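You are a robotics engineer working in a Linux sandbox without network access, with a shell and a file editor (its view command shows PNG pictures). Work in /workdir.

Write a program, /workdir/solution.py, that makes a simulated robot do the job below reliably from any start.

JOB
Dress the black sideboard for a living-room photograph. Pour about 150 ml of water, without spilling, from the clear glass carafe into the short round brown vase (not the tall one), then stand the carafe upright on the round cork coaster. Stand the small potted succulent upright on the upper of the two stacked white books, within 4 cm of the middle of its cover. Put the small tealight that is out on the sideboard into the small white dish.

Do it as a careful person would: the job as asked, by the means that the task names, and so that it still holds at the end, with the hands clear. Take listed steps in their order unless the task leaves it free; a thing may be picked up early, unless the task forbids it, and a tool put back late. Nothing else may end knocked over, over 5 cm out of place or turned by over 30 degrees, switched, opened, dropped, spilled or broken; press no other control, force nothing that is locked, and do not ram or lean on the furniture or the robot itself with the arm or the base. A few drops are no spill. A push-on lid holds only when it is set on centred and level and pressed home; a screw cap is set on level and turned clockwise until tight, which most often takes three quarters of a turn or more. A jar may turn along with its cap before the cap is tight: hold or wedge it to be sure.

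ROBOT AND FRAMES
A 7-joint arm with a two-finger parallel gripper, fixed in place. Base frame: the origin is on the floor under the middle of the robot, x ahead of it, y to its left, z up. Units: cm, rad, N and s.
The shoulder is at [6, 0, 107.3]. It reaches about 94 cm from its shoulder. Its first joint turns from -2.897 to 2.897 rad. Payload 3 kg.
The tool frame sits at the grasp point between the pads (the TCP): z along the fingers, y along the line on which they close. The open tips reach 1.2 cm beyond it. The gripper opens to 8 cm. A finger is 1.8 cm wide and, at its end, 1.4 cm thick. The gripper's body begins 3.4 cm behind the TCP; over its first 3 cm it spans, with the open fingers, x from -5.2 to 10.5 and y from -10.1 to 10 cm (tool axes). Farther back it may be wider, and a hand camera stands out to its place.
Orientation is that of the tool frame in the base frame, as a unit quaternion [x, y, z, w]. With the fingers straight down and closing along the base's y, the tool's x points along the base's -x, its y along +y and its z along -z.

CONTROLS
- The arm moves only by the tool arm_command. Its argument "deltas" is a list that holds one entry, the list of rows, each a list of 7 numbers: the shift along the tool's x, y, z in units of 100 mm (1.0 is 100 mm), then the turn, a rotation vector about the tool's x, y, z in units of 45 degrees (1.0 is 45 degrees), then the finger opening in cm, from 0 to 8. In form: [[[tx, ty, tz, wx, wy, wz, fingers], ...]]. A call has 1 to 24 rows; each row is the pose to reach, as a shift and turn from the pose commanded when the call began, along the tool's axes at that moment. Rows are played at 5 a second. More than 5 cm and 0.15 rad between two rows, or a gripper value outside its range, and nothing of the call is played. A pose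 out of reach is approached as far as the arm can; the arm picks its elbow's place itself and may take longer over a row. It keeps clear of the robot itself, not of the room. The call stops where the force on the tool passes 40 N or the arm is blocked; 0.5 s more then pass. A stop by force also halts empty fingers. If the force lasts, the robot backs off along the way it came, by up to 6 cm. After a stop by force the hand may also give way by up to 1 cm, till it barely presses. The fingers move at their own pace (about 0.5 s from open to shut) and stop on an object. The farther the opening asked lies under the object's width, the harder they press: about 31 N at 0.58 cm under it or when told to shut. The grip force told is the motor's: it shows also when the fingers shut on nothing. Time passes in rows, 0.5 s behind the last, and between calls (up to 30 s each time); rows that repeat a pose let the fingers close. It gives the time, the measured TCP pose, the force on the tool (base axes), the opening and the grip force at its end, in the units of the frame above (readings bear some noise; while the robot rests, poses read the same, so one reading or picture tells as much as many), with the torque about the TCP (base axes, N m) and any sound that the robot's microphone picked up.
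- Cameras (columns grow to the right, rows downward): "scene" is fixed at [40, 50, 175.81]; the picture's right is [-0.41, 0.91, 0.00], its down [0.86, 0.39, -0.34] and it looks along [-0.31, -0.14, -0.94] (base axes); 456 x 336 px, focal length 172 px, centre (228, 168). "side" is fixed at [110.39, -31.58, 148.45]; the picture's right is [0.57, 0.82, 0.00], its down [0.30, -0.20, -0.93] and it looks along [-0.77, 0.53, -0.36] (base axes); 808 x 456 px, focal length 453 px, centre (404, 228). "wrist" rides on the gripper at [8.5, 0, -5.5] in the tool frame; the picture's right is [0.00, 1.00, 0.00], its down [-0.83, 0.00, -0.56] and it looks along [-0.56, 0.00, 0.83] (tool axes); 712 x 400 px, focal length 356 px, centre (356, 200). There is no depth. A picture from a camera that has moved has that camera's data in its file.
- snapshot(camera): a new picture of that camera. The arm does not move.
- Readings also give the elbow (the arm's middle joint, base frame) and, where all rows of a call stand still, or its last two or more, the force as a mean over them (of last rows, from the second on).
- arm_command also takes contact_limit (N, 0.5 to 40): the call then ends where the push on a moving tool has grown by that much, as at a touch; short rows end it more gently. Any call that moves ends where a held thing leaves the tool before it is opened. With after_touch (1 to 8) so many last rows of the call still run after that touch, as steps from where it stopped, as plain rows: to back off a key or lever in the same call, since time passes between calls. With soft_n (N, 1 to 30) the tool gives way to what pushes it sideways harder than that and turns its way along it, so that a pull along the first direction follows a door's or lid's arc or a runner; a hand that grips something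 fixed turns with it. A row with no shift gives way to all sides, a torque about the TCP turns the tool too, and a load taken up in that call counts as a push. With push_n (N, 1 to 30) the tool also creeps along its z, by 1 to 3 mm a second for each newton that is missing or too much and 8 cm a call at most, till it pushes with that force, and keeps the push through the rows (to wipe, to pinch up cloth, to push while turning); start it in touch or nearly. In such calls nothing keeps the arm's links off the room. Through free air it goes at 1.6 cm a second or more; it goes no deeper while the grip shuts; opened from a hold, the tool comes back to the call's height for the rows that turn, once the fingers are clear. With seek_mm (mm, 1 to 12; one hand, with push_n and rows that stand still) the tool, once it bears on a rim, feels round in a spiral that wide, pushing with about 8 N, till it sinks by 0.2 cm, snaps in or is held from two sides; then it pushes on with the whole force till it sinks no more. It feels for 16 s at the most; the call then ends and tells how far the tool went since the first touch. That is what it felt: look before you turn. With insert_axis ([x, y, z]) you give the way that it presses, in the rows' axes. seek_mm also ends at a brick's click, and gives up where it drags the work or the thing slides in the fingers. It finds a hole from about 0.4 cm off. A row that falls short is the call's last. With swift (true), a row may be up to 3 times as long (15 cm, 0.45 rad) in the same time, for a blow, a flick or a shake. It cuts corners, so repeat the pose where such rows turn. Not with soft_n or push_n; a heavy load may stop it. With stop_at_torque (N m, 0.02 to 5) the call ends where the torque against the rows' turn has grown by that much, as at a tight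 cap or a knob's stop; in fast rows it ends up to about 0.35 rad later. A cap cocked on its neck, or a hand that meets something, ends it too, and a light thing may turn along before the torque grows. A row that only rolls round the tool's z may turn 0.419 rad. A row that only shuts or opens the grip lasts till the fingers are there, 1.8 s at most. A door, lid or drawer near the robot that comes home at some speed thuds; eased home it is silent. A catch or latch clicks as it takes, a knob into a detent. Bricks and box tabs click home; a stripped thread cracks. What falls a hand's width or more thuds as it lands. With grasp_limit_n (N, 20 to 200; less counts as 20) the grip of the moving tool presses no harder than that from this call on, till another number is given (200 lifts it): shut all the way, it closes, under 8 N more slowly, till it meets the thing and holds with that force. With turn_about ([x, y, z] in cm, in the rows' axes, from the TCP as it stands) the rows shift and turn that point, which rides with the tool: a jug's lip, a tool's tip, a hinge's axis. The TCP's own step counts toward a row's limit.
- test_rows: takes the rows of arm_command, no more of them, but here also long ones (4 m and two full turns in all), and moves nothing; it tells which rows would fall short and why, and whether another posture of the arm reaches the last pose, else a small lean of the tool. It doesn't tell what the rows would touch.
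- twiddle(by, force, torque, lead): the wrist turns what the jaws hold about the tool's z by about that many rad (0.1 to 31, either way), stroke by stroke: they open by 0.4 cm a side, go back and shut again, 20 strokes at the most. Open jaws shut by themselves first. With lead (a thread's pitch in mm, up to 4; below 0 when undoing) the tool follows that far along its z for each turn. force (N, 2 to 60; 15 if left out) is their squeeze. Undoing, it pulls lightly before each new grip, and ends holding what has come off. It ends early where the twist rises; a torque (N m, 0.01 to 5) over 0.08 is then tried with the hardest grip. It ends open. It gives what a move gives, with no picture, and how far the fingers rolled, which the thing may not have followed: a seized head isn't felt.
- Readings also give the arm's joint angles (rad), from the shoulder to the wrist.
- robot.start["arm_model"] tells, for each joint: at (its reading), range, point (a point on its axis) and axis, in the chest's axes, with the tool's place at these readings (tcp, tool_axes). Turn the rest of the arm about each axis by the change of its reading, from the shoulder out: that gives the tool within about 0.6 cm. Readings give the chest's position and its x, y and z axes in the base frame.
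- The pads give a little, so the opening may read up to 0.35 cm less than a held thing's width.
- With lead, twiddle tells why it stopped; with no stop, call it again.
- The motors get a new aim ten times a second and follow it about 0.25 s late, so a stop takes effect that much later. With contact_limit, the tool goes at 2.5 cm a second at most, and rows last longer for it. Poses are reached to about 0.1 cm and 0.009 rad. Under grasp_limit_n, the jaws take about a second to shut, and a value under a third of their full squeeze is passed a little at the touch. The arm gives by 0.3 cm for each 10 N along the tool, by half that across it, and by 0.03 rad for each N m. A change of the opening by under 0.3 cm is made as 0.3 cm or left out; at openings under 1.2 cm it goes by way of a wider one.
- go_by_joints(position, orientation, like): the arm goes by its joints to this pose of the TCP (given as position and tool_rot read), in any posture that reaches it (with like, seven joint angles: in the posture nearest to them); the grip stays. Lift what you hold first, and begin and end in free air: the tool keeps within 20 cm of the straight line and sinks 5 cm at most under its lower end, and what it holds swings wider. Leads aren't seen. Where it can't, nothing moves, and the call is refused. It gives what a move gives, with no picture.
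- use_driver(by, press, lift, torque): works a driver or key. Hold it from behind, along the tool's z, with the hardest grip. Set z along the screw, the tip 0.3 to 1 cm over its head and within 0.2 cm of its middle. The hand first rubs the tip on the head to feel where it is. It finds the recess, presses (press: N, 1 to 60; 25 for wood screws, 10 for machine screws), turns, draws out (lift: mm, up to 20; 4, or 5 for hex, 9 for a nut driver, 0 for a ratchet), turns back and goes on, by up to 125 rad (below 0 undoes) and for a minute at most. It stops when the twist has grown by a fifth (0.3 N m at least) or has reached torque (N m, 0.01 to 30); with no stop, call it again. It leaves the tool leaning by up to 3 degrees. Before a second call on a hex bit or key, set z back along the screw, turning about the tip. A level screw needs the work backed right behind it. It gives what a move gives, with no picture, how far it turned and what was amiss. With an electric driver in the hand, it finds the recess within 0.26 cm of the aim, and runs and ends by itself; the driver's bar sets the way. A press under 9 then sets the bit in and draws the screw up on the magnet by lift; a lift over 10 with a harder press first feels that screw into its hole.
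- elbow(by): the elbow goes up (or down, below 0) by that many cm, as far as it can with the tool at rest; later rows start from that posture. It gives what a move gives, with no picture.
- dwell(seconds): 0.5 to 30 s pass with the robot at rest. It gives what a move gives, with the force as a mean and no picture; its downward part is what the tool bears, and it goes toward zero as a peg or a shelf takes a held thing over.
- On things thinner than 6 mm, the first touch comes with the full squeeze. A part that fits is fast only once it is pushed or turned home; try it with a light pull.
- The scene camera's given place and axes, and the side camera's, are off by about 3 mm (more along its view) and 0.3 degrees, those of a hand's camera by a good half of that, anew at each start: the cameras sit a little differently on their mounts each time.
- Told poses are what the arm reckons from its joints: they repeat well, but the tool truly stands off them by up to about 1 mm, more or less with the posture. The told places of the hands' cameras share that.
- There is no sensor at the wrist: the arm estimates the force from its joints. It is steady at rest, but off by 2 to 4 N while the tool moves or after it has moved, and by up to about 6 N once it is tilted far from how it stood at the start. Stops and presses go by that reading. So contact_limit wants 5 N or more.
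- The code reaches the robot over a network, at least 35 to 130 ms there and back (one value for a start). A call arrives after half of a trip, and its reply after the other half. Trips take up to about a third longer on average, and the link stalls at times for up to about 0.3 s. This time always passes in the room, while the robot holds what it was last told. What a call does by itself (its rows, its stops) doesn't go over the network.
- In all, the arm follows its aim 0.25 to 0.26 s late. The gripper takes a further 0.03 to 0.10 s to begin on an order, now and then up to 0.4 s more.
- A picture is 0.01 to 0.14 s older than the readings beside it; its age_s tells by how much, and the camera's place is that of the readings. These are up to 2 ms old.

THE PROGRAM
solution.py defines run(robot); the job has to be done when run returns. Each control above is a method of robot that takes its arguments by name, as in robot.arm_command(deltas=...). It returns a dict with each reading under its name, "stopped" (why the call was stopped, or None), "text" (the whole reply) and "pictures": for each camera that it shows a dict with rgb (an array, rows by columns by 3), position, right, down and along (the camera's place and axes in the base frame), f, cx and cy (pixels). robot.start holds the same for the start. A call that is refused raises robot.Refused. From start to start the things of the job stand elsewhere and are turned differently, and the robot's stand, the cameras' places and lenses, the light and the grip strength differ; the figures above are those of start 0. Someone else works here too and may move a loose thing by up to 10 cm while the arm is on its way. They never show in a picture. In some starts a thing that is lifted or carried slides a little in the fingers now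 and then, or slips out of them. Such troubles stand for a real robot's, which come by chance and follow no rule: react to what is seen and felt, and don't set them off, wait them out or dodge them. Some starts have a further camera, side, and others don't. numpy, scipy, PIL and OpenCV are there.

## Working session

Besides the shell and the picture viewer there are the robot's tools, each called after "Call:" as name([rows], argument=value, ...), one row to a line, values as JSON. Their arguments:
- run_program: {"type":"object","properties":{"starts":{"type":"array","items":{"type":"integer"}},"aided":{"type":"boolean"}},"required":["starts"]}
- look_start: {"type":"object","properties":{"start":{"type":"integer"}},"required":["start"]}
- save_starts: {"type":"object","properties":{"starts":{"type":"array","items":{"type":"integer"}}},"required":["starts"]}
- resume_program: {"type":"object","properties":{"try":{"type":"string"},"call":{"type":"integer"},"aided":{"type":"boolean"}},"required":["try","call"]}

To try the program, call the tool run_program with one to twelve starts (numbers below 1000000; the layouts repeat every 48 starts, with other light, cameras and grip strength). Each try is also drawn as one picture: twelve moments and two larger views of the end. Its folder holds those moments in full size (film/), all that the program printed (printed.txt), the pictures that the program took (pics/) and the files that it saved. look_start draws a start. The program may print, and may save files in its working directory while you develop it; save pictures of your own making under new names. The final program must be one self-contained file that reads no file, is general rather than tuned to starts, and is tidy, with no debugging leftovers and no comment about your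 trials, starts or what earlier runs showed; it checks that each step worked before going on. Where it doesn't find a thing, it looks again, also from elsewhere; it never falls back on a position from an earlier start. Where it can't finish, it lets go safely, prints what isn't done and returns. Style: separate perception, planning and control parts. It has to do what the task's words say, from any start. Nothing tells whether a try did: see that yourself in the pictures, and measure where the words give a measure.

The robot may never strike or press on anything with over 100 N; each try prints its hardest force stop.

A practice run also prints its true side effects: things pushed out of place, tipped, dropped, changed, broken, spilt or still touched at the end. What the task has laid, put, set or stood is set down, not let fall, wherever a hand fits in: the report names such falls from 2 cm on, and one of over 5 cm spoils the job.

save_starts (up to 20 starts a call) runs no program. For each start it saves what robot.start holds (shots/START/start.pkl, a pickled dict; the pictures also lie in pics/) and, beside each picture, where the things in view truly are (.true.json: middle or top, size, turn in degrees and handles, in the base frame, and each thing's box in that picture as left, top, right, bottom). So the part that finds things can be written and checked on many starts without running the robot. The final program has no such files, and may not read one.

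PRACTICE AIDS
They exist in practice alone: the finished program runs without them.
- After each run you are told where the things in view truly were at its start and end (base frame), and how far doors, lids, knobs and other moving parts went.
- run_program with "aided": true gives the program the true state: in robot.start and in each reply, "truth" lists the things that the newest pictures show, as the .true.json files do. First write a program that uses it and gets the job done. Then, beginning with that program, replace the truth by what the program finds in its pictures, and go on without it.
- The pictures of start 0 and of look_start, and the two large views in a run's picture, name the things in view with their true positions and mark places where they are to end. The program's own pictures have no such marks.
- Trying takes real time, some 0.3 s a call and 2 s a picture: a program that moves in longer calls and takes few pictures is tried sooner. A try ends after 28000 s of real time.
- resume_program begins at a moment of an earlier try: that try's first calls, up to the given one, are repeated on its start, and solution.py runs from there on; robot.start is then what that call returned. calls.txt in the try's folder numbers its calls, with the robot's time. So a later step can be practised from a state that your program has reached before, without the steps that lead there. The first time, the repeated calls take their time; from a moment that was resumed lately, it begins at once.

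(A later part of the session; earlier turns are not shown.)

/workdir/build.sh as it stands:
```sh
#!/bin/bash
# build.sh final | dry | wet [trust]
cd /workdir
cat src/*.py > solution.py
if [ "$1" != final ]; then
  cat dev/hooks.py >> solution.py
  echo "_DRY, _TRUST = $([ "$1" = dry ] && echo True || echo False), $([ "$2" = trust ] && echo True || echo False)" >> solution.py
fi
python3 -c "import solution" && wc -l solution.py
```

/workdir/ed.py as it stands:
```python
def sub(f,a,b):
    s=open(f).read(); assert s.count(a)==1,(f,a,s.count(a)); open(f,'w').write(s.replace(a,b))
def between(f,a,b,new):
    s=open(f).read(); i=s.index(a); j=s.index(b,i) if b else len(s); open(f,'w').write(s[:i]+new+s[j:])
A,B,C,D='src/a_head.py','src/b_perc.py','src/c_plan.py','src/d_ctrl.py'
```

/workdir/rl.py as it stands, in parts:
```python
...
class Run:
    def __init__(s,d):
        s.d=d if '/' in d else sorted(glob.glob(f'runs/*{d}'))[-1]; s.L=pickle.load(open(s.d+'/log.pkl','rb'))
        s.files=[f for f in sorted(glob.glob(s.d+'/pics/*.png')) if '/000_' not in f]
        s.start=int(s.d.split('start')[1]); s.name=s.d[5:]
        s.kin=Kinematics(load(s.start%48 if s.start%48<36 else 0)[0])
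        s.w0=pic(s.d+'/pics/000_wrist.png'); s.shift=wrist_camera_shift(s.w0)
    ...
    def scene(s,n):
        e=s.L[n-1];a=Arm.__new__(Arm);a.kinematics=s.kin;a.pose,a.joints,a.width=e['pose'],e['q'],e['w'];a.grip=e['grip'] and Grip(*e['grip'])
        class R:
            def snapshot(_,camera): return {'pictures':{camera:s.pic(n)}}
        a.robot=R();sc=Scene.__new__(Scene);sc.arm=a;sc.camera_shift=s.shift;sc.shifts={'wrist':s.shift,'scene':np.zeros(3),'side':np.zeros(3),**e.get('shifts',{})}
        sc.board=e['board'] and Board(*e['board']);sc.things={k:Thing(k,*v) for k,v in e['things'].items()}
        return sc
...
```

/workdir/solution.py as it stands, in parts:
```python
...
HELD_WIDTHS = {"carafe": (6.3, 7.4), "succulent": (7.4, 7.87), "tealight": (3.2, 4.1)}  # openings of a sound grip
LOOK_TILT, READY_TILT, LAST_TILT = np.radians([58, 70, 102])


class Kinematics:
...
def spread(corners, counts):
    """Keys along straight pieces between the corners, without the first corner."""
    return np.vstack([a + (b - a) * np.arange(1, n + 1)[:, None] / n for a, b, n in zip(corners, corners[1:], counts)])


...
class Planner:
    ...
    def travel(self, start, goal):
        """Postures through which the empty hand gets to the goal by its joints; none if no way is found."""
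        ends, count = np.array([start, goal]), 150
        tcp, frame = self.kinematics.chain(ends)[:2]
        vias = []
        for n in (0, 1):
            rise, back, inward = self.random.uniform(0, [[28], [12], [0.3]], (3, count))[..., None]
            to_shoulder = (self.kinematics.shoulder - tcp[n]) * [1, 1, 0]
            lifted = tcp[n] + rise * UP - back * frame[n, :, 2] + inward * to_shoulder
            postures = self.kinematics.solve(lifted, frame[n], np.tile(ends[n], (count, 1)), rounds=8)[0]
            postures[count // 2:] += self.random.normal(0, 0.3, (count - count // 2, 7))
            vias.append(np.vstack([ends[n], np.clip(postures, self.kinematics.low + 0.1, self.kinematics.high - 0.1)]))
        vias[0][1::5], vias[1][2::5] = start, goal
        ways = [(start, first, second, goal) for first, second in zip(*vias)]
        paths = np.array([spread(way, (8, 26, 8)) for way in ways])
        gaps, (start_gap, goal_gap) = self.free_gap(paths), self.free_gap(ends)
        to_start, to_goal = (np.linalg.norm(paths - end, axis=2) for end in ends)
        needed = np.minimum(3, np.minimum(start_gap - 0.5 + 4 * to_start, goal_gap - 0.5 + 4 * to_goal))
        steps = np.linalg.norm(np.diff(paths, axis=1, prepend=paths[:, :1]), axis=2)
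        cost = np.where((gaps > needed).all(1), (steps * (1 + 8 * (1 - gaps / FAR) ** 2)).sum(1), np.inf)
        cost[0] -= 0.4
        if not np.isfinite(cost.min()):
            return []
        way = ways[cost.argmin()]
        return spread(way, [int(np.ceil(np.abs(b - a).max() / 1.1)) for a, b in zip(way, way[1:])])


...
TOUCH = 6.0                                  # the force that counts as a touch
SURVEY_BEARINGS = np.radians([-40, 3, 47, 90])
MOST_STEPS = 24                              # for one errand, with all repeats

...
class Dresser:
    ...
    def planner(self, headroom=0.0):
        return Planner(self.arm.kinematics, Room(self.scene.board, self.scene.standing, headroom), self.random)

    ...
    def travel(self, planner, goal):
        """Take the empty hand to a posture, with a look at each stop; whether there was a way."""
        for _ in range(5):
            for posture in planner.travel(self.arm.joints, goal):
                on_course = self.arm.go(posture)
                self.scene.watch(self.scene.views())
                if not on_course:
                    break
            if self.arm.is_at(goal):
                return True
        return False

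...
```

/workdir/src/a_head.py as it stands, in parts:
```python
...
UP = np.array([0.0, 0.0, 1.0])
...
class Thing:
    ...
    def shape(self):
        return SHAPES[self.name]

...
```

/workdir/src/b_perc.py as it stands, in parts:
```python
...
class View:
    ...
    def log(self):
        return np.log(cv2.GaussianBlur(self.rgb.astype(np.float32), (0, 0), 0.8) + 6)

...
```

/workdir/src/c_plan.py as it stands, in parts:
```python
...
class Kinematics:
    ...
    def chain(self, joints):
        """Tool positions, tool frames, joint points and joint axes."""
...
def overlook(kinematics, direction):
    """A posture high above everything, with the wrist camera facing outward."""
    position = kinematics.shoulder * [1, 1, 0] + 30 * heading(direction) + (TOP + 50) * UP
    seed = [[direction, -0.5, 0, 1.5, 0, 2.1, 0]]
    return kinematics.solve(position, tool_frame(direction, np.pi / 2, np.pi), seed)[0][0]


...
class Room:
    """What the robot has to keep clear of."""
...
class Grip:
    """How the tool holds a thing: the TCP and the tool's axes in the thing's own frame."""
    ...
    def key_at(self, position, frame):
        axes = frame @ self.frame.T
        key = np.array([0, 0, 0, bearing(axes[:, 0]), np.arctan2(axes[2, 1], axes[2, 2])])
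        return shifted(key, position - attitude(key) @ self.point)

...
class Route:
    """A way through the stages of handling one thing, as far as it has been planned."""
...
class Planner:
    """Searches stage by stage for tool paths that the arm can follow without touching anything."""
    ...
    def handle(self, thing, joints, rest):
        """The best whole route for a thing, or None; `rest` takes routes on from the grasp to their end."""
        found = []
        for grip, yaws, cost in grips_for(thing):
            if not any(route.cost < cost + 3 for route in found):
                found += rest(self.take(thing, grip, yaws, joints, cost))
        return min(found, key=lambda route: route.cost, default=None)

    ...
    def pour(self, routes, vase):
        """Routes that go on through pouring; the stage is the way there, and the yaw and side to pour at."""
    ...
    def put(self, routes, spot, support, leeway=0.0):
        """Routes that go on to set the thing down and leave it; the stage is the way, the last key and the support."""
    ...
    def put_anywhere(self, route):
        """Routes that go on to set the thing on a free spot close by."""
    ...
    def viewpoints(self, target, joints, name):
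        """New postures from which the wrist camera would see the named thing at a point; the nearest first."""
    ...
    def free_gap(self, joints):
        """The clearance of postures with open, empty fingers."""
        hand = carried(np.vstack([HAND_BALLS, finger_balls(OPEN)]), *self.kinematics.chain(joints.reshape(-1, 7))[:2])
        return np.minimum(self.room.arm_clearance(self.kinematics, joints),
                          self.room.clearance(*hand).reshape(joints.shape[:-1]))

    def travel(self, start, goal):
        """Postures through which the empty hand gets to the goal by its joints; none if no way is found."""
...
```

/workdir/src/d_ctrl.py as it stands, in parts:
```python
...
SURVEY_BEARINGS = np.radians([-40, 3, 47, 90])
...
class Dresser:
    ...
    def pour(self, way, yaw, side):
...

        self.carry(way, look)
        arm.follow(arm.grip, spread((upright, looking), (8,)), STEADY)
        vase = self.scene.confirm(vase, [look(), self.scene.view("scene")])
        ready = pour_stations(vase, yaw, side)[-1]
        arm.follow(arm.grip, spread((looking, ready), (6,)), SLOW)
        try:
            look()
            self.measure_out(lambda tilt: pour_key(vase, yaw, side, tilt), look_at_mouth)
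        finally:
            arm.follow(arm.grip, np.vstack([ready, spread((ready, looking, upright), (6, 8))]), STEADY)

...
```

Call:
run_program(starts=[173,174,175,176,177,178,179,192,193,194,195,196])

```text
start 173: the program ran to its end; ended at 334 s after 324 calls; force stops 0; side effects: none; picture: runs/029_start173/film.png
truly, at the start (base frame, cm): carafe middle [38.8, 24.8, 110.8], turned 45.0 degrees; round vase middle [17.1, 72.2, 106.7], turned -142.0 degrees; coaster middle [51.6, 37.5, 98.5], turned 45.0 degrees; succulent middle [54.3, 9.0, 103.4], turned 114.0 degrees; travel guide middle [24.6, 45.9, 102.7], turned -41.0 degrees; tealight middle [76.9, -6.8, 99.0], turned 172.0 degrees; trinket dish middle [71.1, 23.0, 99.4], turned -64.0 degrees; travel guide cover middle [24.8, 46.2, 104.0], turned to -0.0 degrees (shut 0.0, open 178.0); gardening book cover middle [24.8, 46.2, 101.0], turned to -0.0 degrees (shut 0.0, open 178.0)
truly, at the end (base frame, cm): carafe middle [51.5, 37.1, 111.4], turned 91.0 degrees; round vase middle [17.1, 72.2, 106.7], turned -142.0 degrees; coaster middle [51.5, 37.5, 98.5], turned 45.0 degrees; succulent middle [24.2, 46.1, 109.4], turned 126.0 degrees; travel guide middle [24.6, 45.9, 102.7], turned -41.0 degrees; tealight middle [70.7, 22.8, 99.8], turned -160.0 degrees; trinket dish middle [71.1, 23.0, 99.4], turned -64.0 degrees
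truly, parts that move: travel guide cover turns from 0 (shut) to 178 (open) degrees: -0 at the start, -0 to -0 on the way, -0 at the end; gardening book cover turns from 0 (shut) to 178 (open) degrees: -0 at the start, -0 to -0 on the way, -0 at the end; top drawer slides from 0 (shut) to 300 (open) mm: 0 at the start, 0 to 0 on the way, 0 at the end; radio volume knob turns from 0 (shut) to 270 (open) degrees: 0 at the start, 0 to 0 on the way, 0 at the end; radio tuning knob turns from 0 (shut) to 270 (open) degrees: 0 at the start, 0 to 0 on the way, 0 at the end
Setback: the tealight is not where it was.
Setback: the tealight moved.
Done, with about 144 ml poured.

start 174: the program ran to its end; ended at 374 s after 343 calls; force stops 0; side effects: none; picture: runs/029_start174/film.png
truly, at the start (base frame, cm): carafe middle [30.8, 26.7, 110.8], turned -165.0 degrees; round vase middle [5.1, 73.1, 106.7], turned 140.0 degrees; coaster middle [46.6, 49.1, 98.5], turned -162.0 degrees; succulent middle [42.6, 18.9, 103.4], turned 44.0 degrees; travel guide middle [19.9, 55.2, 102.7], turned -41.0 degrees; tealight middle [59.5, 7.1, 99.0], turned -162.0 degrees; trinket dish middle [53.0, 33.7, 99.4], turned -33.0 degrees
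truly, at the end (base frame, cm): carafe middle [46.8, 48.7, 111.4], turned -87.0 degrees; round vase middle [5.1, 73.1, 106.7], turned 140.0 degrees; coaster middle [46.6, 49.1, 98.5], turned -162.0 degrees; succulent middle [20.2, 55.1, 109.4], turned 33.0 degrees; travel guide middle [19.9, 55.2, 102.7], turned -41.0 degrees; tealight middle [53.0, 33.6, 99.8], turned -135.0 degrees; trinket dish middle [53.0, 33.7, 99.4], turned -33.0 degrees
truly, parts that move: travel guide cover turns from 0 (shut) to 178 (open) degrees: -0 at the start, -0 to -0 on the way, -0 at the end; gardening book cover turns from 0 (shut) to 178 (open) degrees: -0 at the start, -0 to -0 on the way, -0 at the end; radio volume knob turns from 0 (shut) to 270 (open) degrees: 0 at the start, 0 to 0 on the way, 0 at the end; radio tuning knob turns from 0 (shut) to 270 (open) degrees: 0 at the start, 0 to 0 on the way, 0 at the end; top drawer slides from 0 (shut) to 300 (open) mm: 0 at the start, 0 to 0 on the way, 0 at the end
Done, with about 151 ml poured.

start 175: the program ran to its end; ended at 330 s after 323 calls; force stops 0; side effects: none; picture: runs/029_start175/film.png
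truly, at the start (base frame, cm): carafe middle [35.8, 27.6, 110.8], turned 171.0 degrees; round vase middle [3.4, 65.8, 106.7], turned 121.0 degrees; coaster middle [44.3, 40.0, 98.5], turned 139.0 degrees; succulent middle [57.6, 12.6, 103.4], turned 158.0 degrees; travel guide middle [24.2, 53.3, 102.7], turned -41.0 degrees; tealight middle [68.8, 22.1, 99.0], turned 63.0 degrees; trinket dish middle [58.0, 32.1, 99.4], turned 39.0 degrees
truly, at the end (base frame, cm): carafe middle [44.4, 39.9, 111.4], turned 169.0 degrees; round vase middle [3.4, 65.8, 106.7], turned 120.0 degrees; coaster middle [44.3, 40.0, 98.5], turned 139.0 degrees; succulent middle [24.5, 53.6, 109.4], turned -160.0 degrees; travel guide middle [24.2, 53.3, 102.7], turned -41.0 degrees; tealight middle [58.1, 32.0, 99.8], turned -144.0 degrees; trinket dish middle [58.0, 32.1, 99.4], turned 39.0 degrees
truly, parts that move: travel guide cover turns from 0 (shut) to 178 (open) degrees: -0 at the start, -0 to -0 on the way, -0 at the end; gardening book cover turns from 0 (shut) to 178 (open) degrees: -0 at the start, -0 to -0 on the way, -0 at the end; top drawer slides from 0 (shut) to 300 (open) mm: 0 at the start, 0 to 0 on the way, 0 at the end; radio volume knob turns from 0 (shut) to 270 (open) degrees: 0 at the start, 0 to 0 on the way, 0 at the end; radio tuning knob turns from 0 (shut) to 270 (open) degrees: 0 at the start, 0 to 0 on the way, 0 at the end
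Done, with about 146 ml poured.

start 176: the program ran to its end; ended at 322 s after 312 calls; force stops 0; side effects: none; picture: runs/029_start176/film.png
truly, at the start (base frame, cm): carafe middle [50.0, 13.3, 110.8], turned 0.0 degrees; round vase middle [72.8, 60.7, 106.7], turned -99.0 degrees; coaster middle [68.0, 13.3, 98.5], turned 0.0 degrees; succulent middle [42.5, -3.8, 103.4], turned -44.0 degrees; travel guide middle [54.9, 38.3, 102.7], turned -86.0 degrees; tealight middle [52.8, -40.7, 99.0], turned -150.0 degrees; trinket dish middle [60.2, -6.9, 99.4], turned -25.0 degrees
truly, at the end (base frame, cm): carafe middle [67.9, 13.4, 111.4], turned -7.0 degrees; round vase middle [72.8, 60.7, 106.7], turned -99.0 degrees; coaster middle [68.0, 13.3, 98.5], turned 0.0 degrees; succulent middle [55.1, 38.4, 109.4], turned -46.0 degrees; travel guide middle [54.9, 38.3, 102.7], turned -86.0 degrees; tealight middle [59.8, -7.1, 99.8], turned -132.0 degrees; trinket dish middle [60.2, -6.9, 99.4], turned -25.0 degrees
truly, parts that move: travel guide cover turns from 0 (shut) to 178 (open) degrees: -0 at the start, -0 to -0 on the way, -0 at the end; gardening book cover turns from 0 (shut) to 178 (open) degrees: -0 at the start, -0 to -0 on the way, -0 at the end; top drawer slides from 0 (shut) to 300 (open) mm: 0 at the start, 0 to 0 on the way, 0 at the end; radio volume knob turns from 0 (shut) to 270 (open) degrees: 0 at the start, 0 to 0 on the way, 0 at the end; radio tuning knob turns from 0 (shut) to 270 (open) degrees: 0 at the start, 0 to 0 on the way, 0 at the end
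Done, with about 150 ml poured.

start 177: the program ran to its end; ended at 394 s after 358 calls; force stops 0; side effects: none; picture: runs/029_start177/film.png
truly, at the start (base frame, cm): carafe middle [43.4, -13.1, 110.8], turned -171.0 degrees; round vase middle [45.2, 42.4, 106.7], turned -168.0 degrees; coaster middle [68.2, -12.9, 98.5], turned -37.0 degrees; succulent middle [42.1, -30.5, 103.4], turned 73.0 degrees; travel guide middle [54.9, 18.1, 102.7], turned -86.0 degrees; tealight middle [57.2, -30.5, 99.0], turned -85.0 degrees; trinket dish middle [70.5, -28.9, 99.4], turned -164.0 degrees
truly, at the end (base frame, cm): carafe middle [68.7, -12.5, 111.4], turned 156.0 degrees; round vase middle [45.2, 42.4, 106.7], turned -168.0 degrees; coaster middle [68.2, -12.9, 98.5], turned -37.0 degrees; succulent middle [55.3, 18.2, 109.4], turned -169.0 degrees; travel guide middle [54.9, 18.1, 102.7], turned -86.0 degrees; tealight middle [70.6, -29.1, 99.8], turned -93.0 degrees; trinket dish middle [70.5, -28.9, 99.4], turned -164.0 degrees
truly, parts that move: travel guide cover turns from 0 (shut) to 178 (open) degrees: -0 at the start, -0 to -0 on the way, -0 at the end; gardening book cover turns from 0 (shut) to 178 (open) degrees: -0 at the start, -0 to -0 on the way, -0 at the end; top drawer slides from 0 (shut) to 300 (open) mm: 0 at the start, 0 to 0 on the way, 0 at the end; radio volume knob turns from 0 (shut) to 270 (open) degrees: 0 at the start, 0 to 0 on the way, 0 at the end; radio tuning knob turns from 0 (shut) to 270 (open) degrees: 0 at the start, 0 to 0 on the way, 0 at the end
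Done, with about 155 ml poured.

start 178: the program ran to its end; ended at 483 s after 396 calls; force stops 0; side effects: none; picture: runs/029_start178/film.png
truly, at the start (base frame, cm): carafe middle [43.4, 33.8, 110.8], turned 77.0 degrees; round vase middle [19.0, 75.7, 106.7], turned -57.0 degrees; coaster middle [59.3, 47.9, 98.5], turned -13.0 degrees; succulent middle [60.6, 22.7, 103.4], turned 97.0 degrees; travel guide middle [30.7, 53.9, 102.7], turned -41.0 degrees; tealight middle [49.0, 16.5, 99.0], turned 80.0 degrees; trinket dish middle [71.0, 38.7, 99.4], turned -130.0 degrees
truly, at the end (base frame, cm): carafe middle [59.4, 47.6, 111.4], turned 105.0 degrees; round vase middle [19.0, 75.7, 106.7], turned -57.0 degrees; coaster middle [59.3, 47.9, 98.5], turned -13.0 degrees; succulent middle [31.1, 54.0, 109.4], turned 126.0 degrees; travel guide middle [30.7, 53.9, 102.7], turned -41.0 degrees; tealight middle [71.1, 38.6, 99.8], turned 15.0 degrees; trinket dish middle [71.0, 38.7, 99.4], turned -130.0 degrees
truly, parts that move: travel guide cover turns from 0 (shut) to 178 (open) degrees: -0 at the start, -0 to -0 on the way, -0 at the end; gardening book cover turns from 0 (shut) to 178 (open) degrees: -0 at the start, -0 to -0 on the way, -0 at the end; top drawer slides from 0 (shut) to 300 (open) mm: 0 at the start, 0 to 0 on the way, 0 at the end; second drawer slides from 0 (shut) to 300 (open) mm: 0 at the start, 0 to 0 on the way, 0 at the end; radio volume knob turns from 0 (shut) to 270 (open) degrees: 0 at the start, 0 to 0 on the way, 0 at the end
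Setback: the carafe slid in the fingers.
Setback: there is no free way to the carafe.
Setback: there is no free way to the carafe.
Setback: there is no free way to the carafe.
Done, with about 152 ml poured.

start 179: the program ran to its end; ended at 315 s after 277 calls; force stops 0; side effects: none; picture: runs/029_start179/film.png
truly, at the start (base frame, cm): carafe middle [46.2, -6.4, 110.8], turned -87.0 degrees; round vase middle [67.3, 41.5, 106.7], turned 14.0 degrees; coaster middle [72.5, -7.8, 98.5], turned 2.0 degrees; succulent middle [53.1, -36.2, 103.4], turned -44.0 degrees; travel guide middle [54.9, 16.3, 102.7], turned -86.0 degrees; tealight middle [51.7, -47.3, 99.0], turned 27.0 degrees; trinket dish middle [72.3, -24.7, 99.4], turned 134.0 degrees
truly, at the end (base frame, cm): carafe middle [72.4, -7.9, 111.4], turned -43.0 degrees; round vase middle [67.3, 41.5, 106.7], turned 14.0 degrees; coaster middle [72.5, -7.8, 98.5], turned 2.0 degrees; succulent middle [54.9, 16.3, 109.4], turned -3.0 degrees; travel guide middle [54.9, 16.3, 102.7], turned -86.0 degrees; tealight middle [72.2, -24.8, 99.8], turned 71.0 degrees; trinket dish middle [72.3, -24.7, 99.4], turned 134.0 degrees
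truly, parts that move: travel guide cover turns from 0 (shut) to 178 (open) degrees: -0 at the start, -0 to -0 on the way, -0 at the end; gardening book cover turns from 0 (shut) to 178 (open) degrees: -0 at the start, -0 to -0 on the way, -0 at the end; radio volume knob turns from 0 (shut) to 270 (open) degrees: 0 at the start, 0 to 0 on the way, 0 at the end; radio tuning knob turns from 0 (shut) to 270 (open) degrees: 0 at the start, 0 to 0 on the way, 0 at the end
Done, with about 159 ml poured.

start 192: the program ran to its end; ended at 316 s after 292 calls; force stops 0; side effects: none; picture: runs/029_start192/film.png
truly, at the start (base frame, cm): carafe middle [38.4, 40.1, 110.8], turned -100.0 degrees; round vase middle [13.9, 85.9, 106.7], turned -103.0 degrees; coaster middle [54.5, 47.4, 98.5], turned 114.0 degrees; succulent middle [46.5, 22.5, 103.4], turned 59.0 degrees; travel guide middle [17.9, 53.2, 102.7], turned -41.0 degrees; tealight middle [66.3, -1.5, 99.0], turned 45.0 degrees; trinket dish middle [62.6, 34.0, 99.4], turned -136.0 degrees
truly, at the end (base frame, cm): carafe middle [54.6, 47.2, 111.4], turned -69.0 degrees; round vase middle [13.9, 85.9, 106.7], turned -103.0 degrees; coaster middle [54.5, 47.4, 98.5], turned 114.0 degrees; succulent middle [18.0, 53.3, 109.4], turned 62.0 degrees; travel guide middle [17.9, 53.2, 102.7], turned -41.0 degrees; tealight middle [62.5, 34.0, 99.8], turned -13.0 degrees; trinket dish middle [62.6, 34.0, 99.4], turned -136.0 degrees
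truly, parts that move: travel guide cover turns from 0 (shut) to 178 (open) degrees: -0 at the start, -0 to -0 on the way, -0 at the end; gardening book cover turns from 0 (shut) to 178 (open) degrees: -0 at the start, -0 to -0 on the way, -0 at the end; top drawer slides from 0 (shut) to 300 (open) mm: 0 at the start, 0 to 0 on the way, 0 at the end; radio volume knob turns from 0 (shut) to 270 (open) degrees: 0 at the start, 0 to 0 on the way, 0 at the end; radio tuning knob turns from 0 (shut) to 270 (open) degrees: 0 at the start, 0 to 0 on the way, 0 at the end
Done, with about 158 ml poured.

start 193: the program ran to its end; ended at 347 s after 299 calls; force stops 0; side effects: none; picture: runs/029_start193/film.png
truly, at the start (base frame, cm): carafe middle [41.2, 6.1, 110.8], turned -78.0 degrees; round vase middle [38.9, 56.8, 106.7], turned 0.0 degrees; coaster middle [63.0, 9.7, 98.5], turned 0.0 degrees; succulent middle [42.5, -13.0, 103.4], turned 93.0 degrees; travel guide middle [49.9, 34.7, 102.7], turned -86.0 degrees; tealight middle [40.0, -37.6, 99.0], turned 114.0 degrees; trinket dish middle [63.6, -4.4, 99.4], turned 31.0 degrees; travel guide cover middle [50.2, 34.7, 104.0], turned to -0.0 degrees (shut 0.0, open 178.0); gardening book cover middle [50.2, 34.7, 101.0], turned to -0.0 degrees (shut 0.0, open 178.0); gardening book middle [49.8, 34.7, 99.7], turned -90.0 degrees
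truly, at the end (base frame, cm): carafe middle [63.0, 9.9, 111.4], turned -105.0 degrees; round vase middle [38.9, 56.8, 106.7], turned 0.0 degrees; coaster middle [63.0, 9.7, 98.5], turned 0.0 degrees; succulent middle [50.0, 34.7, 109.4], turned 121.0 degrees; travel guide middle [49.9, 34.7, 102.7], turned -86.0 degrees; tealight middle [63.5, -4.4, 99.8], turned 158.0 degrees; trinket dish middle [63.6, -4.4, 99.4], turned 31.0 degrees
truly, parts that move: travel guide cover turns from 0 (shut) to 178 (open) degrees: -0 at the start, -0 to -0 on the way, -0 at the end; gardening book cover turns from 0 (shut) to 178 (open) degrees: -0 at the start, -0 to -0 on the way, -0 at the end; radio volume knob turns from 0 (shut) to 270 (open) degrees: 0 at the start, 0 to 0 on the way, 0 at the end; radio tuning knob turns from 0 (shut) to 270 (open) degrees: 0 at the start, 0 to 0 on the way, 0 at the end; top drawer slides from 0 (shut) to 300 (open) mm: 0 at the start, 0 to 0 on the way, 0 at the end
Done, with about 151 ml poured.

start 194: the program ran to its end; ended at 361 s after 348 calls; force stops 0; side effects: none; picture: runs/029_start194/film.png
truly, at the start (base frame, cm): carafe middle [37.6, 35.1, 110.8], turned 165.0 degrees; round vase middle [14.9, 82.5, 106.7], turned 147.0 degrees; coaster middle [53.8, 53.5, 98.5], turned -96.0 degrees; succulent middle [52.7, 26.2, 103.4], turned -164.0 degrees; travel guide middle [29.4, 64.7, 102.7], turned -41.0 degrees; tealight middle [79.3, 15.3, 99.0], turned -162.0 degrees; trinket dish middle [65.5, 45.0, 99.4], turned -141.0 degrees
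truly, at the end (base frame, cm): carafe middle [54.1, 53.4, 111.4], turned 161.0 degrees; round vase middle [14.9, 82.5, 106.7], turned 147.0 degrees; coaster middle [53.8, 53.5, 98.5], turned -96.0 degrees; succulent middle [29.4, 65.1, 109.4], turned -139.0 degrees; travel guide middle [29.4, 64.7, 102.7], turned -41.0 degrees; tealight middle [65.5, 44.1, 99.8], turned -118.0 degrees; trinket dish middle [65.5, 45.0, 99.4], turned -141.0 degrees
truly, parts that move: radio volume knob turns from 0 (shut) to 270 (open) degrees: 0 at the start, 0 to 0 on the way, 0 at the end; radio tuning knob turns from 0 (shut) to 270 (open) degrees: 0 at the start, 0 to 0 on the way, 0 at the end; travel guide cover turns from 0 (shut) to 178 (open) degrees: -0 at the start, -0 to -0 on the way, -0 at the end; gardening book cover turns from 0 (shut) to 178 (open) degrees: -0 at the start, -0 to -0 on the way, -0 at the end; top drawer slides from 0 (shut) to 300 (open) mm: 0 at the start, 0 to 0 on the way, 0 at the end
Setback: the succulent slipped out of the fingers.
Done, with about 150 ml poured.

start 195: the program ran to its end; ended at 343 s after 309 calls; force stops 0; side effects: none; picture: runs/029_start195/film.png
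truly, at the start (base frame, cm): carafe middle [30.8, 46.4, 110.8], turned 55.0 degrees; round vase middle [3.1, 79.8, 106.7], turned -35.0 degrees; coaster middle [53.0, 53.1, 98.5], turned 2.0 degrees; succulent middle [41.9, 27.2, 103.4], turned -153.0 degrees; travel guide middle [19.9, 64.7, 102.7], turned -41.0 degrees; tealight middle [63.6, 4.4, 99.0], turned -121.0 degrees; trinket dish middle [67.3, 40.1, 99.4], turned -101.0 degrees
truly, at the end (base frame, cm): carafe middle [52.8, 52.7, 111.4], turned 54.0 degrees; round vase middle [3.1, 79.8, 106.7], turned -35.0 degrees; coaster middle [53.0, 53.1, 98.5], turned 2.0 degrees; succulent middle [19.7, 64.5, 109.4], turned -127.0 degrees; travel guide middle [19.9, 64.7, 102.7], turned -41.0 degrees; tealight middle [67.2, 39.7, 99.8], turned 178.0 degrees; trinket dish middle [67.2, 40.0, 99.4], turned -101.0 degrees
truly, parts that move: travel guide cover turns from 0 (shut) to 178 (open) degrees: -0 at the start, -0 to -0 on the way, -0 at the end; gardening book cover turns from 0 (shut) to 178 (open) degrees: -0 at the start, -0 to -0 on the way, -0 at the end; top drawer slides from 0 (shut) to 300 (open) mm: 0 at the start, 0 to 0 on the way, 0 at the end; radio volume knob turns from 0 (shut) to 270 (open) degrees: 0 at the start, 0 to 0 on the way, 0 at the end; radio tuning knob turns from 0 (shut) to 270 (open) degrees: 0 at the start, 0 to 0 on the way, 0 at the end
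Done, with about 150 ml poured.

start 196: the program ran to its end; ended at 402 s after 333 calls; force stops 0; side effects: none; picture: runs/029_start196/film.png
truly, at the start (base frame, cm): carafe middle [35.8, 28.8, 110.8], turned -133.0 degrees; round vase middle [24.1, 78.4, 106.7], turned 47.0 degrees; coaster middle [51.2, 43.7, 98.5], turned -23.0 degrees; succulent middle [51.2, 18.2, 103.4], turned 57.0 degrees; travel guide middle [26.8, 50.7, 102.7], turned -41.0 degrees; tealight middle [72.5, 2.0, 99.0], turned -153.0 degrees; trinket dish middle [64.6, 8.6, 99.4], turned -129.0 degrees
truly, at the end (base frame, cm): carafe middle [50.8, 43.4, 111.4], turned -123.0 degrees; round vase middle [24.1, 78.4, 106.7], turned 47.0 degrees; coaster middle [51.3, 43.6, 98.5], turned -23.0 degrees; succulent middle [26.7, 50.8, 109.4], turned 58.0 degrees; travel guide middle [26.8, 50.7, 102.7], turned -41.0 degrees; tealight middle [64.7, 8.6, 99.8], turned -146.0 degrees; trinket dish middle [64.6, 8.6, 99.4], turned -129.0 degrees
truly, parts that move: travel guide cover turns from 0 (shut) to 178 (open) degrees: -0 at the start, -0 to -0 on the way, -0 at the end; gardening book cover turns from 0 (shut) to 178 (open) degrees: -0 at the start, -0 to -0 on the way, -0 at the end; radio volume knob turns from 0 (shut) to 270 (open) degrees: 0 at the start, 0 to 0 on the way, 0 at the end; radio tuning knob turns from 0 (shut) to 270 (open) degrees: 0 at the start, 0 to 0 on the way, 0 at the end
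Setback: the carafe slid in the fingers.
Done, with about 144 ml poured.
```

```bash
cd /workdir && export OMP_NUM_THREADS=1 OPENBLAS_NUM_THREADS=1 && python3 lv2.py t173:38.8,24.8,51.5,37.1 t174:30.8,26.7,46.8,48.7 t175:35.8,27.6,44.4,39.9 t176:50.0,13.3,67.9,13.4 t177:43.4,-13.1,68.7,-12.5 t178:43.4,33.8,59.4,47.6 t179:46.2,-6.4,72.4,-7.9 t192:38.4,40.1,54.6,47.2 t193:41.2,6.1,63.0,9.9 t194:37.6,35.1,54.1,53.4 t195:30.8,46.4,52.8,52.7 t196:35.8,28.8,50.8,43.4 | cut -d'|' -f1; md5sum solution.py; grep -n -E "open\(|pickle|truth|print\(" solution.py
```

```text
029_start173 band 3.65 (4) -> 1.68 (6) drop 1.97 = 170 ml 
029_start174 band 3.38 (4) -> 1.57 (11) drop 1.81 = 157 ml 
029_start175 band 3.70 (2) -> 1.90 (9) drop 1.80 = 156 ml 
029_start176 band 3.62 (4) -> 1.84 (6) drop 1.78 = 154 ml 
029_start177 band 3.60 (2) -> 1.62 (15) drop 1.97 = 171 ml 
029_start178 band 4.31 (5) -> 2.55 (8) drop 1.76 = 152 ml 
029_start179 band 4.00 (2) -> 2.24 (5) drop 1.76 = 153 ml 
029_start192 band 3.99 (5) -> 2.13 (9) drop 1.86 = 161 ml 
029_start193 band 4.06 (4) -> 2.19 (7) drop 1.87 = 162 ml 
029_start194 band 4.02 (6) -> 2.21 (10) drop 1.80 = 156 ml 
029_start195 band 4.27 (5) -> 2.44 (4) drop 1.83 = 159 ml 
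029_start196 band 4.23 (3) -> 2.58 (9) drop 1.65 = 143 ml 
6685cb61dfda876dad547eab944b8497  solution.py
1721:            print(f"Setback: {setback}.")
1768:    print("Not done: " + "; ".join(shortcomings) + "." if shortcomings
```

View /workdir/runs/029_start178/film.png

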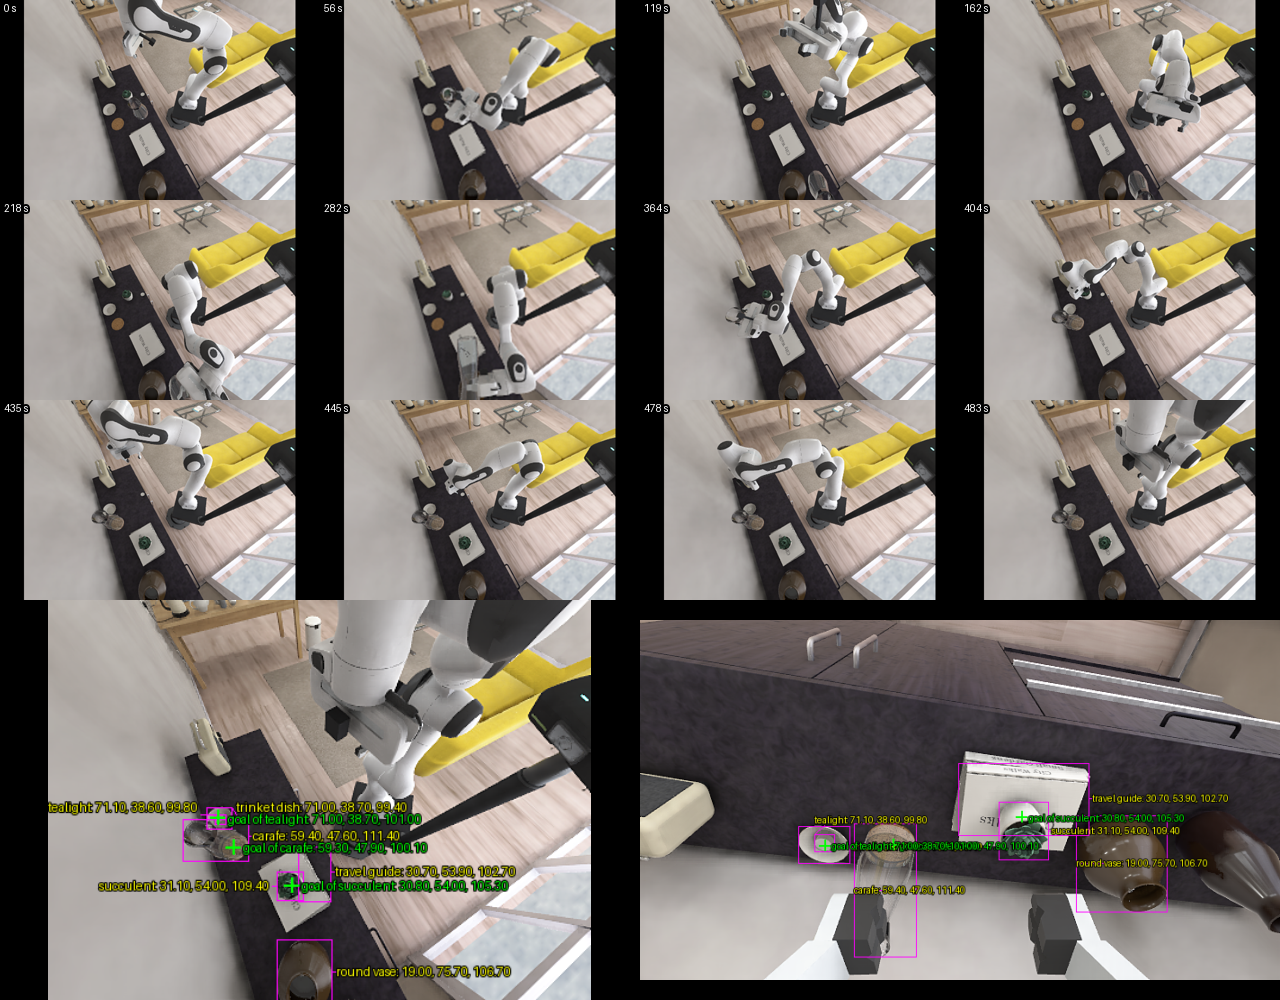

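```bash
cd /workdir && export OMP_NUM_THREADS=1 OPENBLAS_NUM_THREADS=1 && sed -n 60,150p runs/029_start178/calls.txt | awk '{k=substr($4,1,1); if(k!="s") printf "%s:%s%s ", $1,$2,k}'; echo; cat > sa.py <<'E'
# can a carafe set aside at the pouring station be taken again?
from rl import *
seen=set()
for d in sorted(glob.glob('runs/0[12]*_start*'),reverse=True):
    if not os.path.exists(d+'/log.pkl') or int(d.split('start')[1])%48 in seen: continue
    try:
        r=Run(d);ns=[n for n,e in enumerate(r.L,1) if e['phase']=='measure_out']
        n=max(m for m in range(1,ns[0]) if r.L[m-1]['grip'] and abs(Grip(*r.L[m-1]['grip']).key_at(*r.L[m-1]['pose'])[4])<.1)
        sc=r.scene(n)
    except Exception as e: continue
    seen.add(r.start%48);a=sc.arm;R=np.random.default_rng(0);t=time.time()
    routes=Planner(r.kin,Room(sc.board,sc.standing),R).put_anywhere(Route(a.grip,a.joints,a.joints,a.key))
    if not routes: print(r.start,'NO SPOT',flush=True);continue
    c=Thing('carafe',routes[0].stages['put'][1][:3]);P=Planner(r.kin,Room(sc.board,sc.standing+[c]),R);o=''
    for k in range(5):
        x=P.handle(c,routes[0].joints,lambda rs:P.put(P.pour(rs,sc.things['vase']),sc.things['coaster'].seat,'coaster',.4))
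        o+='-' if not x else '+' if len(P.travel(routes[0].joints,x.first)) else 't'
        if o[-1]=='+': break
    print(f'{r.start}{o}',end=' ',flush=True)
E
timeout 570 python3 sa.py
```

```text
62:95.2g 66:103.7g 70:107.2g 74:112.3g 77:115.5g 80:118.4g 83:121.2g 86:124.1g 90:132.2g 94:135.8g 98:141.4g 101:145.3g 104:147.9g 107:151.6g 110:154.4g 113:158.3g 116:161.8g 120:169.6g 124:173.8g 128:178.3g 131:182.0g 135:188.7g 138:191.7g 141:194.5g 144:198.5g 147:201.0a 150:204.4a 
172+ 170+ 167tt+ 161+ 157+ 155ttttt 147+ 146+ 145+ 144+ 46+ 45+ 43+ 37+ 36+ 130+ 129+ 127+ 126tttt+ 125tt+ 123+ 110+ 121+ 118+ 116+ 112+ 108+ 105ttttt 103t+ 102+ 100+ 72+ 69+ 66+ 
```

```bash
cd /workdir && export OMP_NUM_THREADS=1 OPENBLAS_NUM_THREADS=1 && cat > sb.py <<'E'
from rl import *
S=[]
for s in (155,105,126,167,125):
    d=[d for d in sorted(glob.glob(f'runs/0[12]*_start{s}')) if os.path.exists(d+'/log.pkl')][-1]
    r=Run(d);ns=[n for n,e in enumerate(r.L,1) if e['phase']=='measure_out']
    n=max(m for m in range(1,ns[0]) if r.L[m-1]['grip'] and abs(Grip(*r.L[m-1]['grip']).key_at(*r.L[m-1]['pose'])[4])<.1)
    sc=r.scene(n);a=sc.arm;R=np.random.default_rng(0)
    routes=Planner(r.kin,Room(sc.board,sc.standing),R).put_anywhere(Route(a.grip,a.joints,a.joints,a.key))
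    c=Thing('carafe',routes[0].stages['put'][1][:3]);P=Planner(r.kin,Room(sc.board,sc.standing+[c]),R);T={**sc.things,'carafe':c}
    def look(q,name):
        for p in P.viewpoints(T[name].foot+T[name].shape.height/2*UP,q,name)[:3]:
            if any(len(P.travel(q,p)) for _ in range(5)): return p
        print('!',end='');return q
    res=[]
    for trial in range(3):
        q=look(routes[0].joints,'carafe');o=''
        for k in range(8):
            x=P.handle(c,q,lambda rs:P.put(P.pour(rs,sc.things['vase']),sc.things['coaster'].seat,'coaster',.4))
            o+='-' if not x else '+' if any(len(P.travel(q,x.first)) for _ in range(5)) else 't'
            if o[-1]=='+': break
            for name in ('coaster','vase','carafe'): q=look(q,name)
        res.append(o)
    print(s,res,P.free_gap(x.first).round(1),x.first,flush=True)
E
timeout 570 python3 sb.py
```

```text
155 ['+', '+', 't+'] 6.3 [ 0.99  0.55  1.21  1.72 -1.31  2.72 -0.73]
105 ['tttttttt', 'tttttttt', 'ttttt+'] 5.3 [ 2.11 -0.65 -0.2   2.7  -2.21  0.83 -0.89]
126 ['+', '+', '+'] 3.9 [ 0.84  0.69  1.74  2.18 -2.19  1.87 -1.19]
167 ['tt+', 'tttttttt', 'tttttttt'] 9.1 [ 0.97  0.73  1.55  1.99 -2.29  1.76 -1.24]
125 ['+', '+', '+'] 5.9 [ 1.32  0.77  1.4   1.76 -1.93  2.59 -1.08]
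```

```bash
cd /workdir && export OMP_NUM_THREADS=1 OPENBLAS_NUM_THREADS=1 && cat > sc.py <<'E'
# collect travel problems that failed
from rl import *
S=[]
for s in (155,105,126,167,125):
    d=[d for d in sorted(glob.glob(f'runs/0[12]*_start{s}')) if os.path.exists(d+'/log.pkl')][-1]
    r=Run(d);ns=[n for n,e in enumerate(r.L,1) if e['phase']=='measure_out']
    n=max(m for m in range(1,ns[0]) if r.L[m-1]['grip'] and abs(Grip(*r.L[m-1]['grip']).key_at(*r.L[m-1]['pose'])[4])<.1)
    sc=r.scene(n);a=sc.arm;R=np.random.default_rng(0)
    routes=Planner(r.kin,Room(sc.board,sc.standing),R).put_anywhere(Route(a.grip,a.joints,a.joints,a.key))
    c=Thing('carafe',routes[0].stages['put'][1][:3]);P=Planner(r.kin,Room(sc.board,sc.standing+[c]),R)
    for q in [routes[0].joints]+P.viewpoints(c.foot+12*UP,routes[0].joints,'carafe')[:2]:
        x=P.handle(c,q,lambda rs:P.put(P.pour(rs,sc.things['vase']),sc.things['coaster'].seat,'coaster',.4))
        if x and not len(P.travel(q,x.first)):
            S.append((d,n,c.foot,q,x.first));O=[overlook(r.kin,b) for b in SURVEY_BEARINGS]
            print(s,q.round(1),x.first.round(1),'to/from overlooks',[int(len(P.travel(q,o))>0) for o in O],[int(len(P.travel(o,x.first))>0) for o in O],r.kin.chain(x.first)[0].round(),c.foot[:2].round(),flush=True)
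pickle.dump(S,open('sc.pkl','wb'))
E
timeout 570 python3 sc.py
```

```text
155 [ 1.7 -0.6  0.2  2.7 -1.4  1.6 -1. ] [ 0.6  0.3  1.6  2.1 -1.2  2.4 -0.8] to/from overlooks [0, 0, 0, 0] [1, 1, 1, 1] [[  5.  41. 121.]] [23. 37.]
155 [ 1.9 -1.4 -0.   2.3 -0.7  1.4 -2.6] [ 0.7  0.8  1.7  2.  -1.5  2.8 -0.7] to/from overlooks [1, 1, 1, 1] [1, 1, 1, 1] [[  5.  41. 121.]] [23. 37.]
105 [ 2.1 -0.3 -0.3  2.4 -2.2  0.9 -0.8] [ 1.1  0.6  1.4  1.9 -1.9  2.2 -1.1] to/from overlooks [1, 1, 1, 0] [0, 0, 0, 0] [[-14.  55. 121.]] [ 2. 64.]
105 [ 2.5 -1.4 -0.4  2.7 -1.4  0.8 -2.2] [ 1.1  0.6  1.5  1.9 -1.9  2.2 -1.1] to/from overlooks [1, 1, 1, 1] [1, 0, 1, 0] [[-14.  55. 121.]] [ 2. 64.]
126 [ 1.7 -0.   0.2  2.2 -2.4  0.7 -0.6] [ 0.8  0.7  1.7  2.2 -2.2  1.9 -1.2] to/from overlooks [1, 1, 1, 0] [1, 1, 1, 0] [[-20.  55. 121.]] [-11.  71.]
126 [ 2.4 -1.  -0.5  2.5 -1.3  0.4 -2.2] [ 0.8  0.7  1.7  2.2 -2.2  1.9 -1.2] to/from overlooks [1, 1, 1, 1] [0, 1, 1, 1] [[-20.  55. 121.]] [-11.  71.]
167 [ 1.8  0.2  0.1  1.9 -2.4  0.7 -0.7] [ 1.4  0.9  1.3  1.6 -2.3  2.  -1.3] to/from overlooks [1, 1, 1, 0] [1, 1, 1, 1] [[-24.  65. 121.]] [-11.  78.]
167 [ 2.3 -0.7 -0.5  2.4 -1.3  0.2 -2.1] [ 1.4  0.9  1.3  1.6 -2.3  2.  -1.3] to/from overlooks [1, 1, 1, 1] [1, 1, 1, 1] [[-24.  65. 121.]] [-11.  78.]
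125 [ 1.8 -0.5  0.   2.7 -2.2  0.9 -0.8] [ 1.3  0.8  1.5  1.8 -2.   2.6 -1.1] to/from overlooks [1, 1, 1, 0] [1, 1, 1, 0] [[-15.  52. 121.]] [ 3. 56.]
125 [ 2.2 -1.6 -0.2  2.8 -1.   0.8 -2.5] [ 1.3  0.8  1.4  1.8 -2.   2.6 -1.1] to/from overlooks [1, 1, 1, 1] [1, 1, 1, 0] [[-15.  52. 121.]] [ 3. 56.]
125 [ 1.3 -0.3 -0.1  1.4  0.1  1.9 -1.1] [ 1.3  0.8  1.4  1.8 -2.   2.6 -1.1] to/from overlooks [1, 1, 1, 1] [1, 1, 1, 0] [[-15.  52. 121.]] [ 3. 56.]
```

```bash
cd /workdir && export OMP_NUM_THREADS=1 OPENBLAS_NUM_THREADS=1 && diff -rq src src_bak6; python3 - <<'E'
from ed import *
sub(D,'SURVEY_BEARINGS = np.radians([-40, 3, 47, 90])\n','')
sub(C,'LOOK_TILT, READY_TILT, LAST_TILT = np.radians([58, 70, 102])\n','LOOK_TILT, READY_TILT, LAST_TILT = np.radians([58, 70, 102])\nSURVEY_BEARINGS = np.radians([-40, 3, 47, 90])\n')
sub(C,'''        return spread(way, [int(np.ceil(np.abs(b - a).max() / 1.1)) for a, b in zip(way, way[1:])])
''','''        return list(spread(way, [int(np.ceil(np.abs(b - a).max() / 1.1)) for a, b in zip(way, way[1:])]))

    def detour(self, start, goal):
        """The same by way of a posture high above everything."""
        for direction in sorted(SURVEY_BEARINGS, key=lambda angle: abs(2 * angle - start[0] - goal[0])):
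            high = overlook(self.kinematics, direction)
            down = self.travel(high, goal)
            up = down and self.travel(start, high)
            if up:
                return up + down
        return []
''')
sub(D,'for posture in planner.travel(self.arm.joints, goal):','for posture in planner.travel(self.arm.joints, goal) or planner.detour(self.arm.joints, goal):')
sub('sb.py','len(P.travel(q,p))','P.travel(q,p) or P.detour(q,p)');sub('sb.py','len(P.travel(q,x.first))','P.travel(q,x.first) or P.detour(q,x.first)')
E
timeout 570 python3 sb.py; ./build.sh final; awk 'length>120' solution.py; cp solution.py v/final_v4.py; md5sum solution.py; diff v/final_v3.py solution.py | wc -l; python3 -m pyflakes solution.py 2>&1 | head -3
```

```text
155 ['+', '+', '+'] 2.7 [ 0.63  0.24  1.55  2.06 -1.22  2.41 -0.81]
105 ['+', '+', '+'] 5.2 [ 1.1   0.66  1.49  1.94 -1.97  2.27 -1.12]
126 ['+', '+', '+'] 5.6 [ 1.3   0.79  1.44  1.83 -2.21  2.16 -1.25]
167 ['+', '+', '+'] 4.9 [ 1.41  0.84  1.29  1.6  -2.29  2.01 -1.32]
125 ['+', '+', '+'] 4.4 [ 1.91 -0.61  0.05  2.46 -1.76  0.93 -1.22]
1779 solution.py
60be6692fd3c213d9464cd57a5428167  solution.py
22
python3.13: No module named pyflakes
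```

```bash
cd /workdir && md5sum solution.py v/final_v4.py v/final_v3.py && wc -l solution.py && ls runs | tail -5
```

```text
60be6692fd3c213d9464cd57a5428167  solution.py
60be6692fd3c213d9464cd57a5428167  v/final_v4.py
6685cb61dfda876dad547eab944b8497  v/final_v3.py
1779 solution.py
029_start192
029_start193
029_start194
029_start195
029_start196
```

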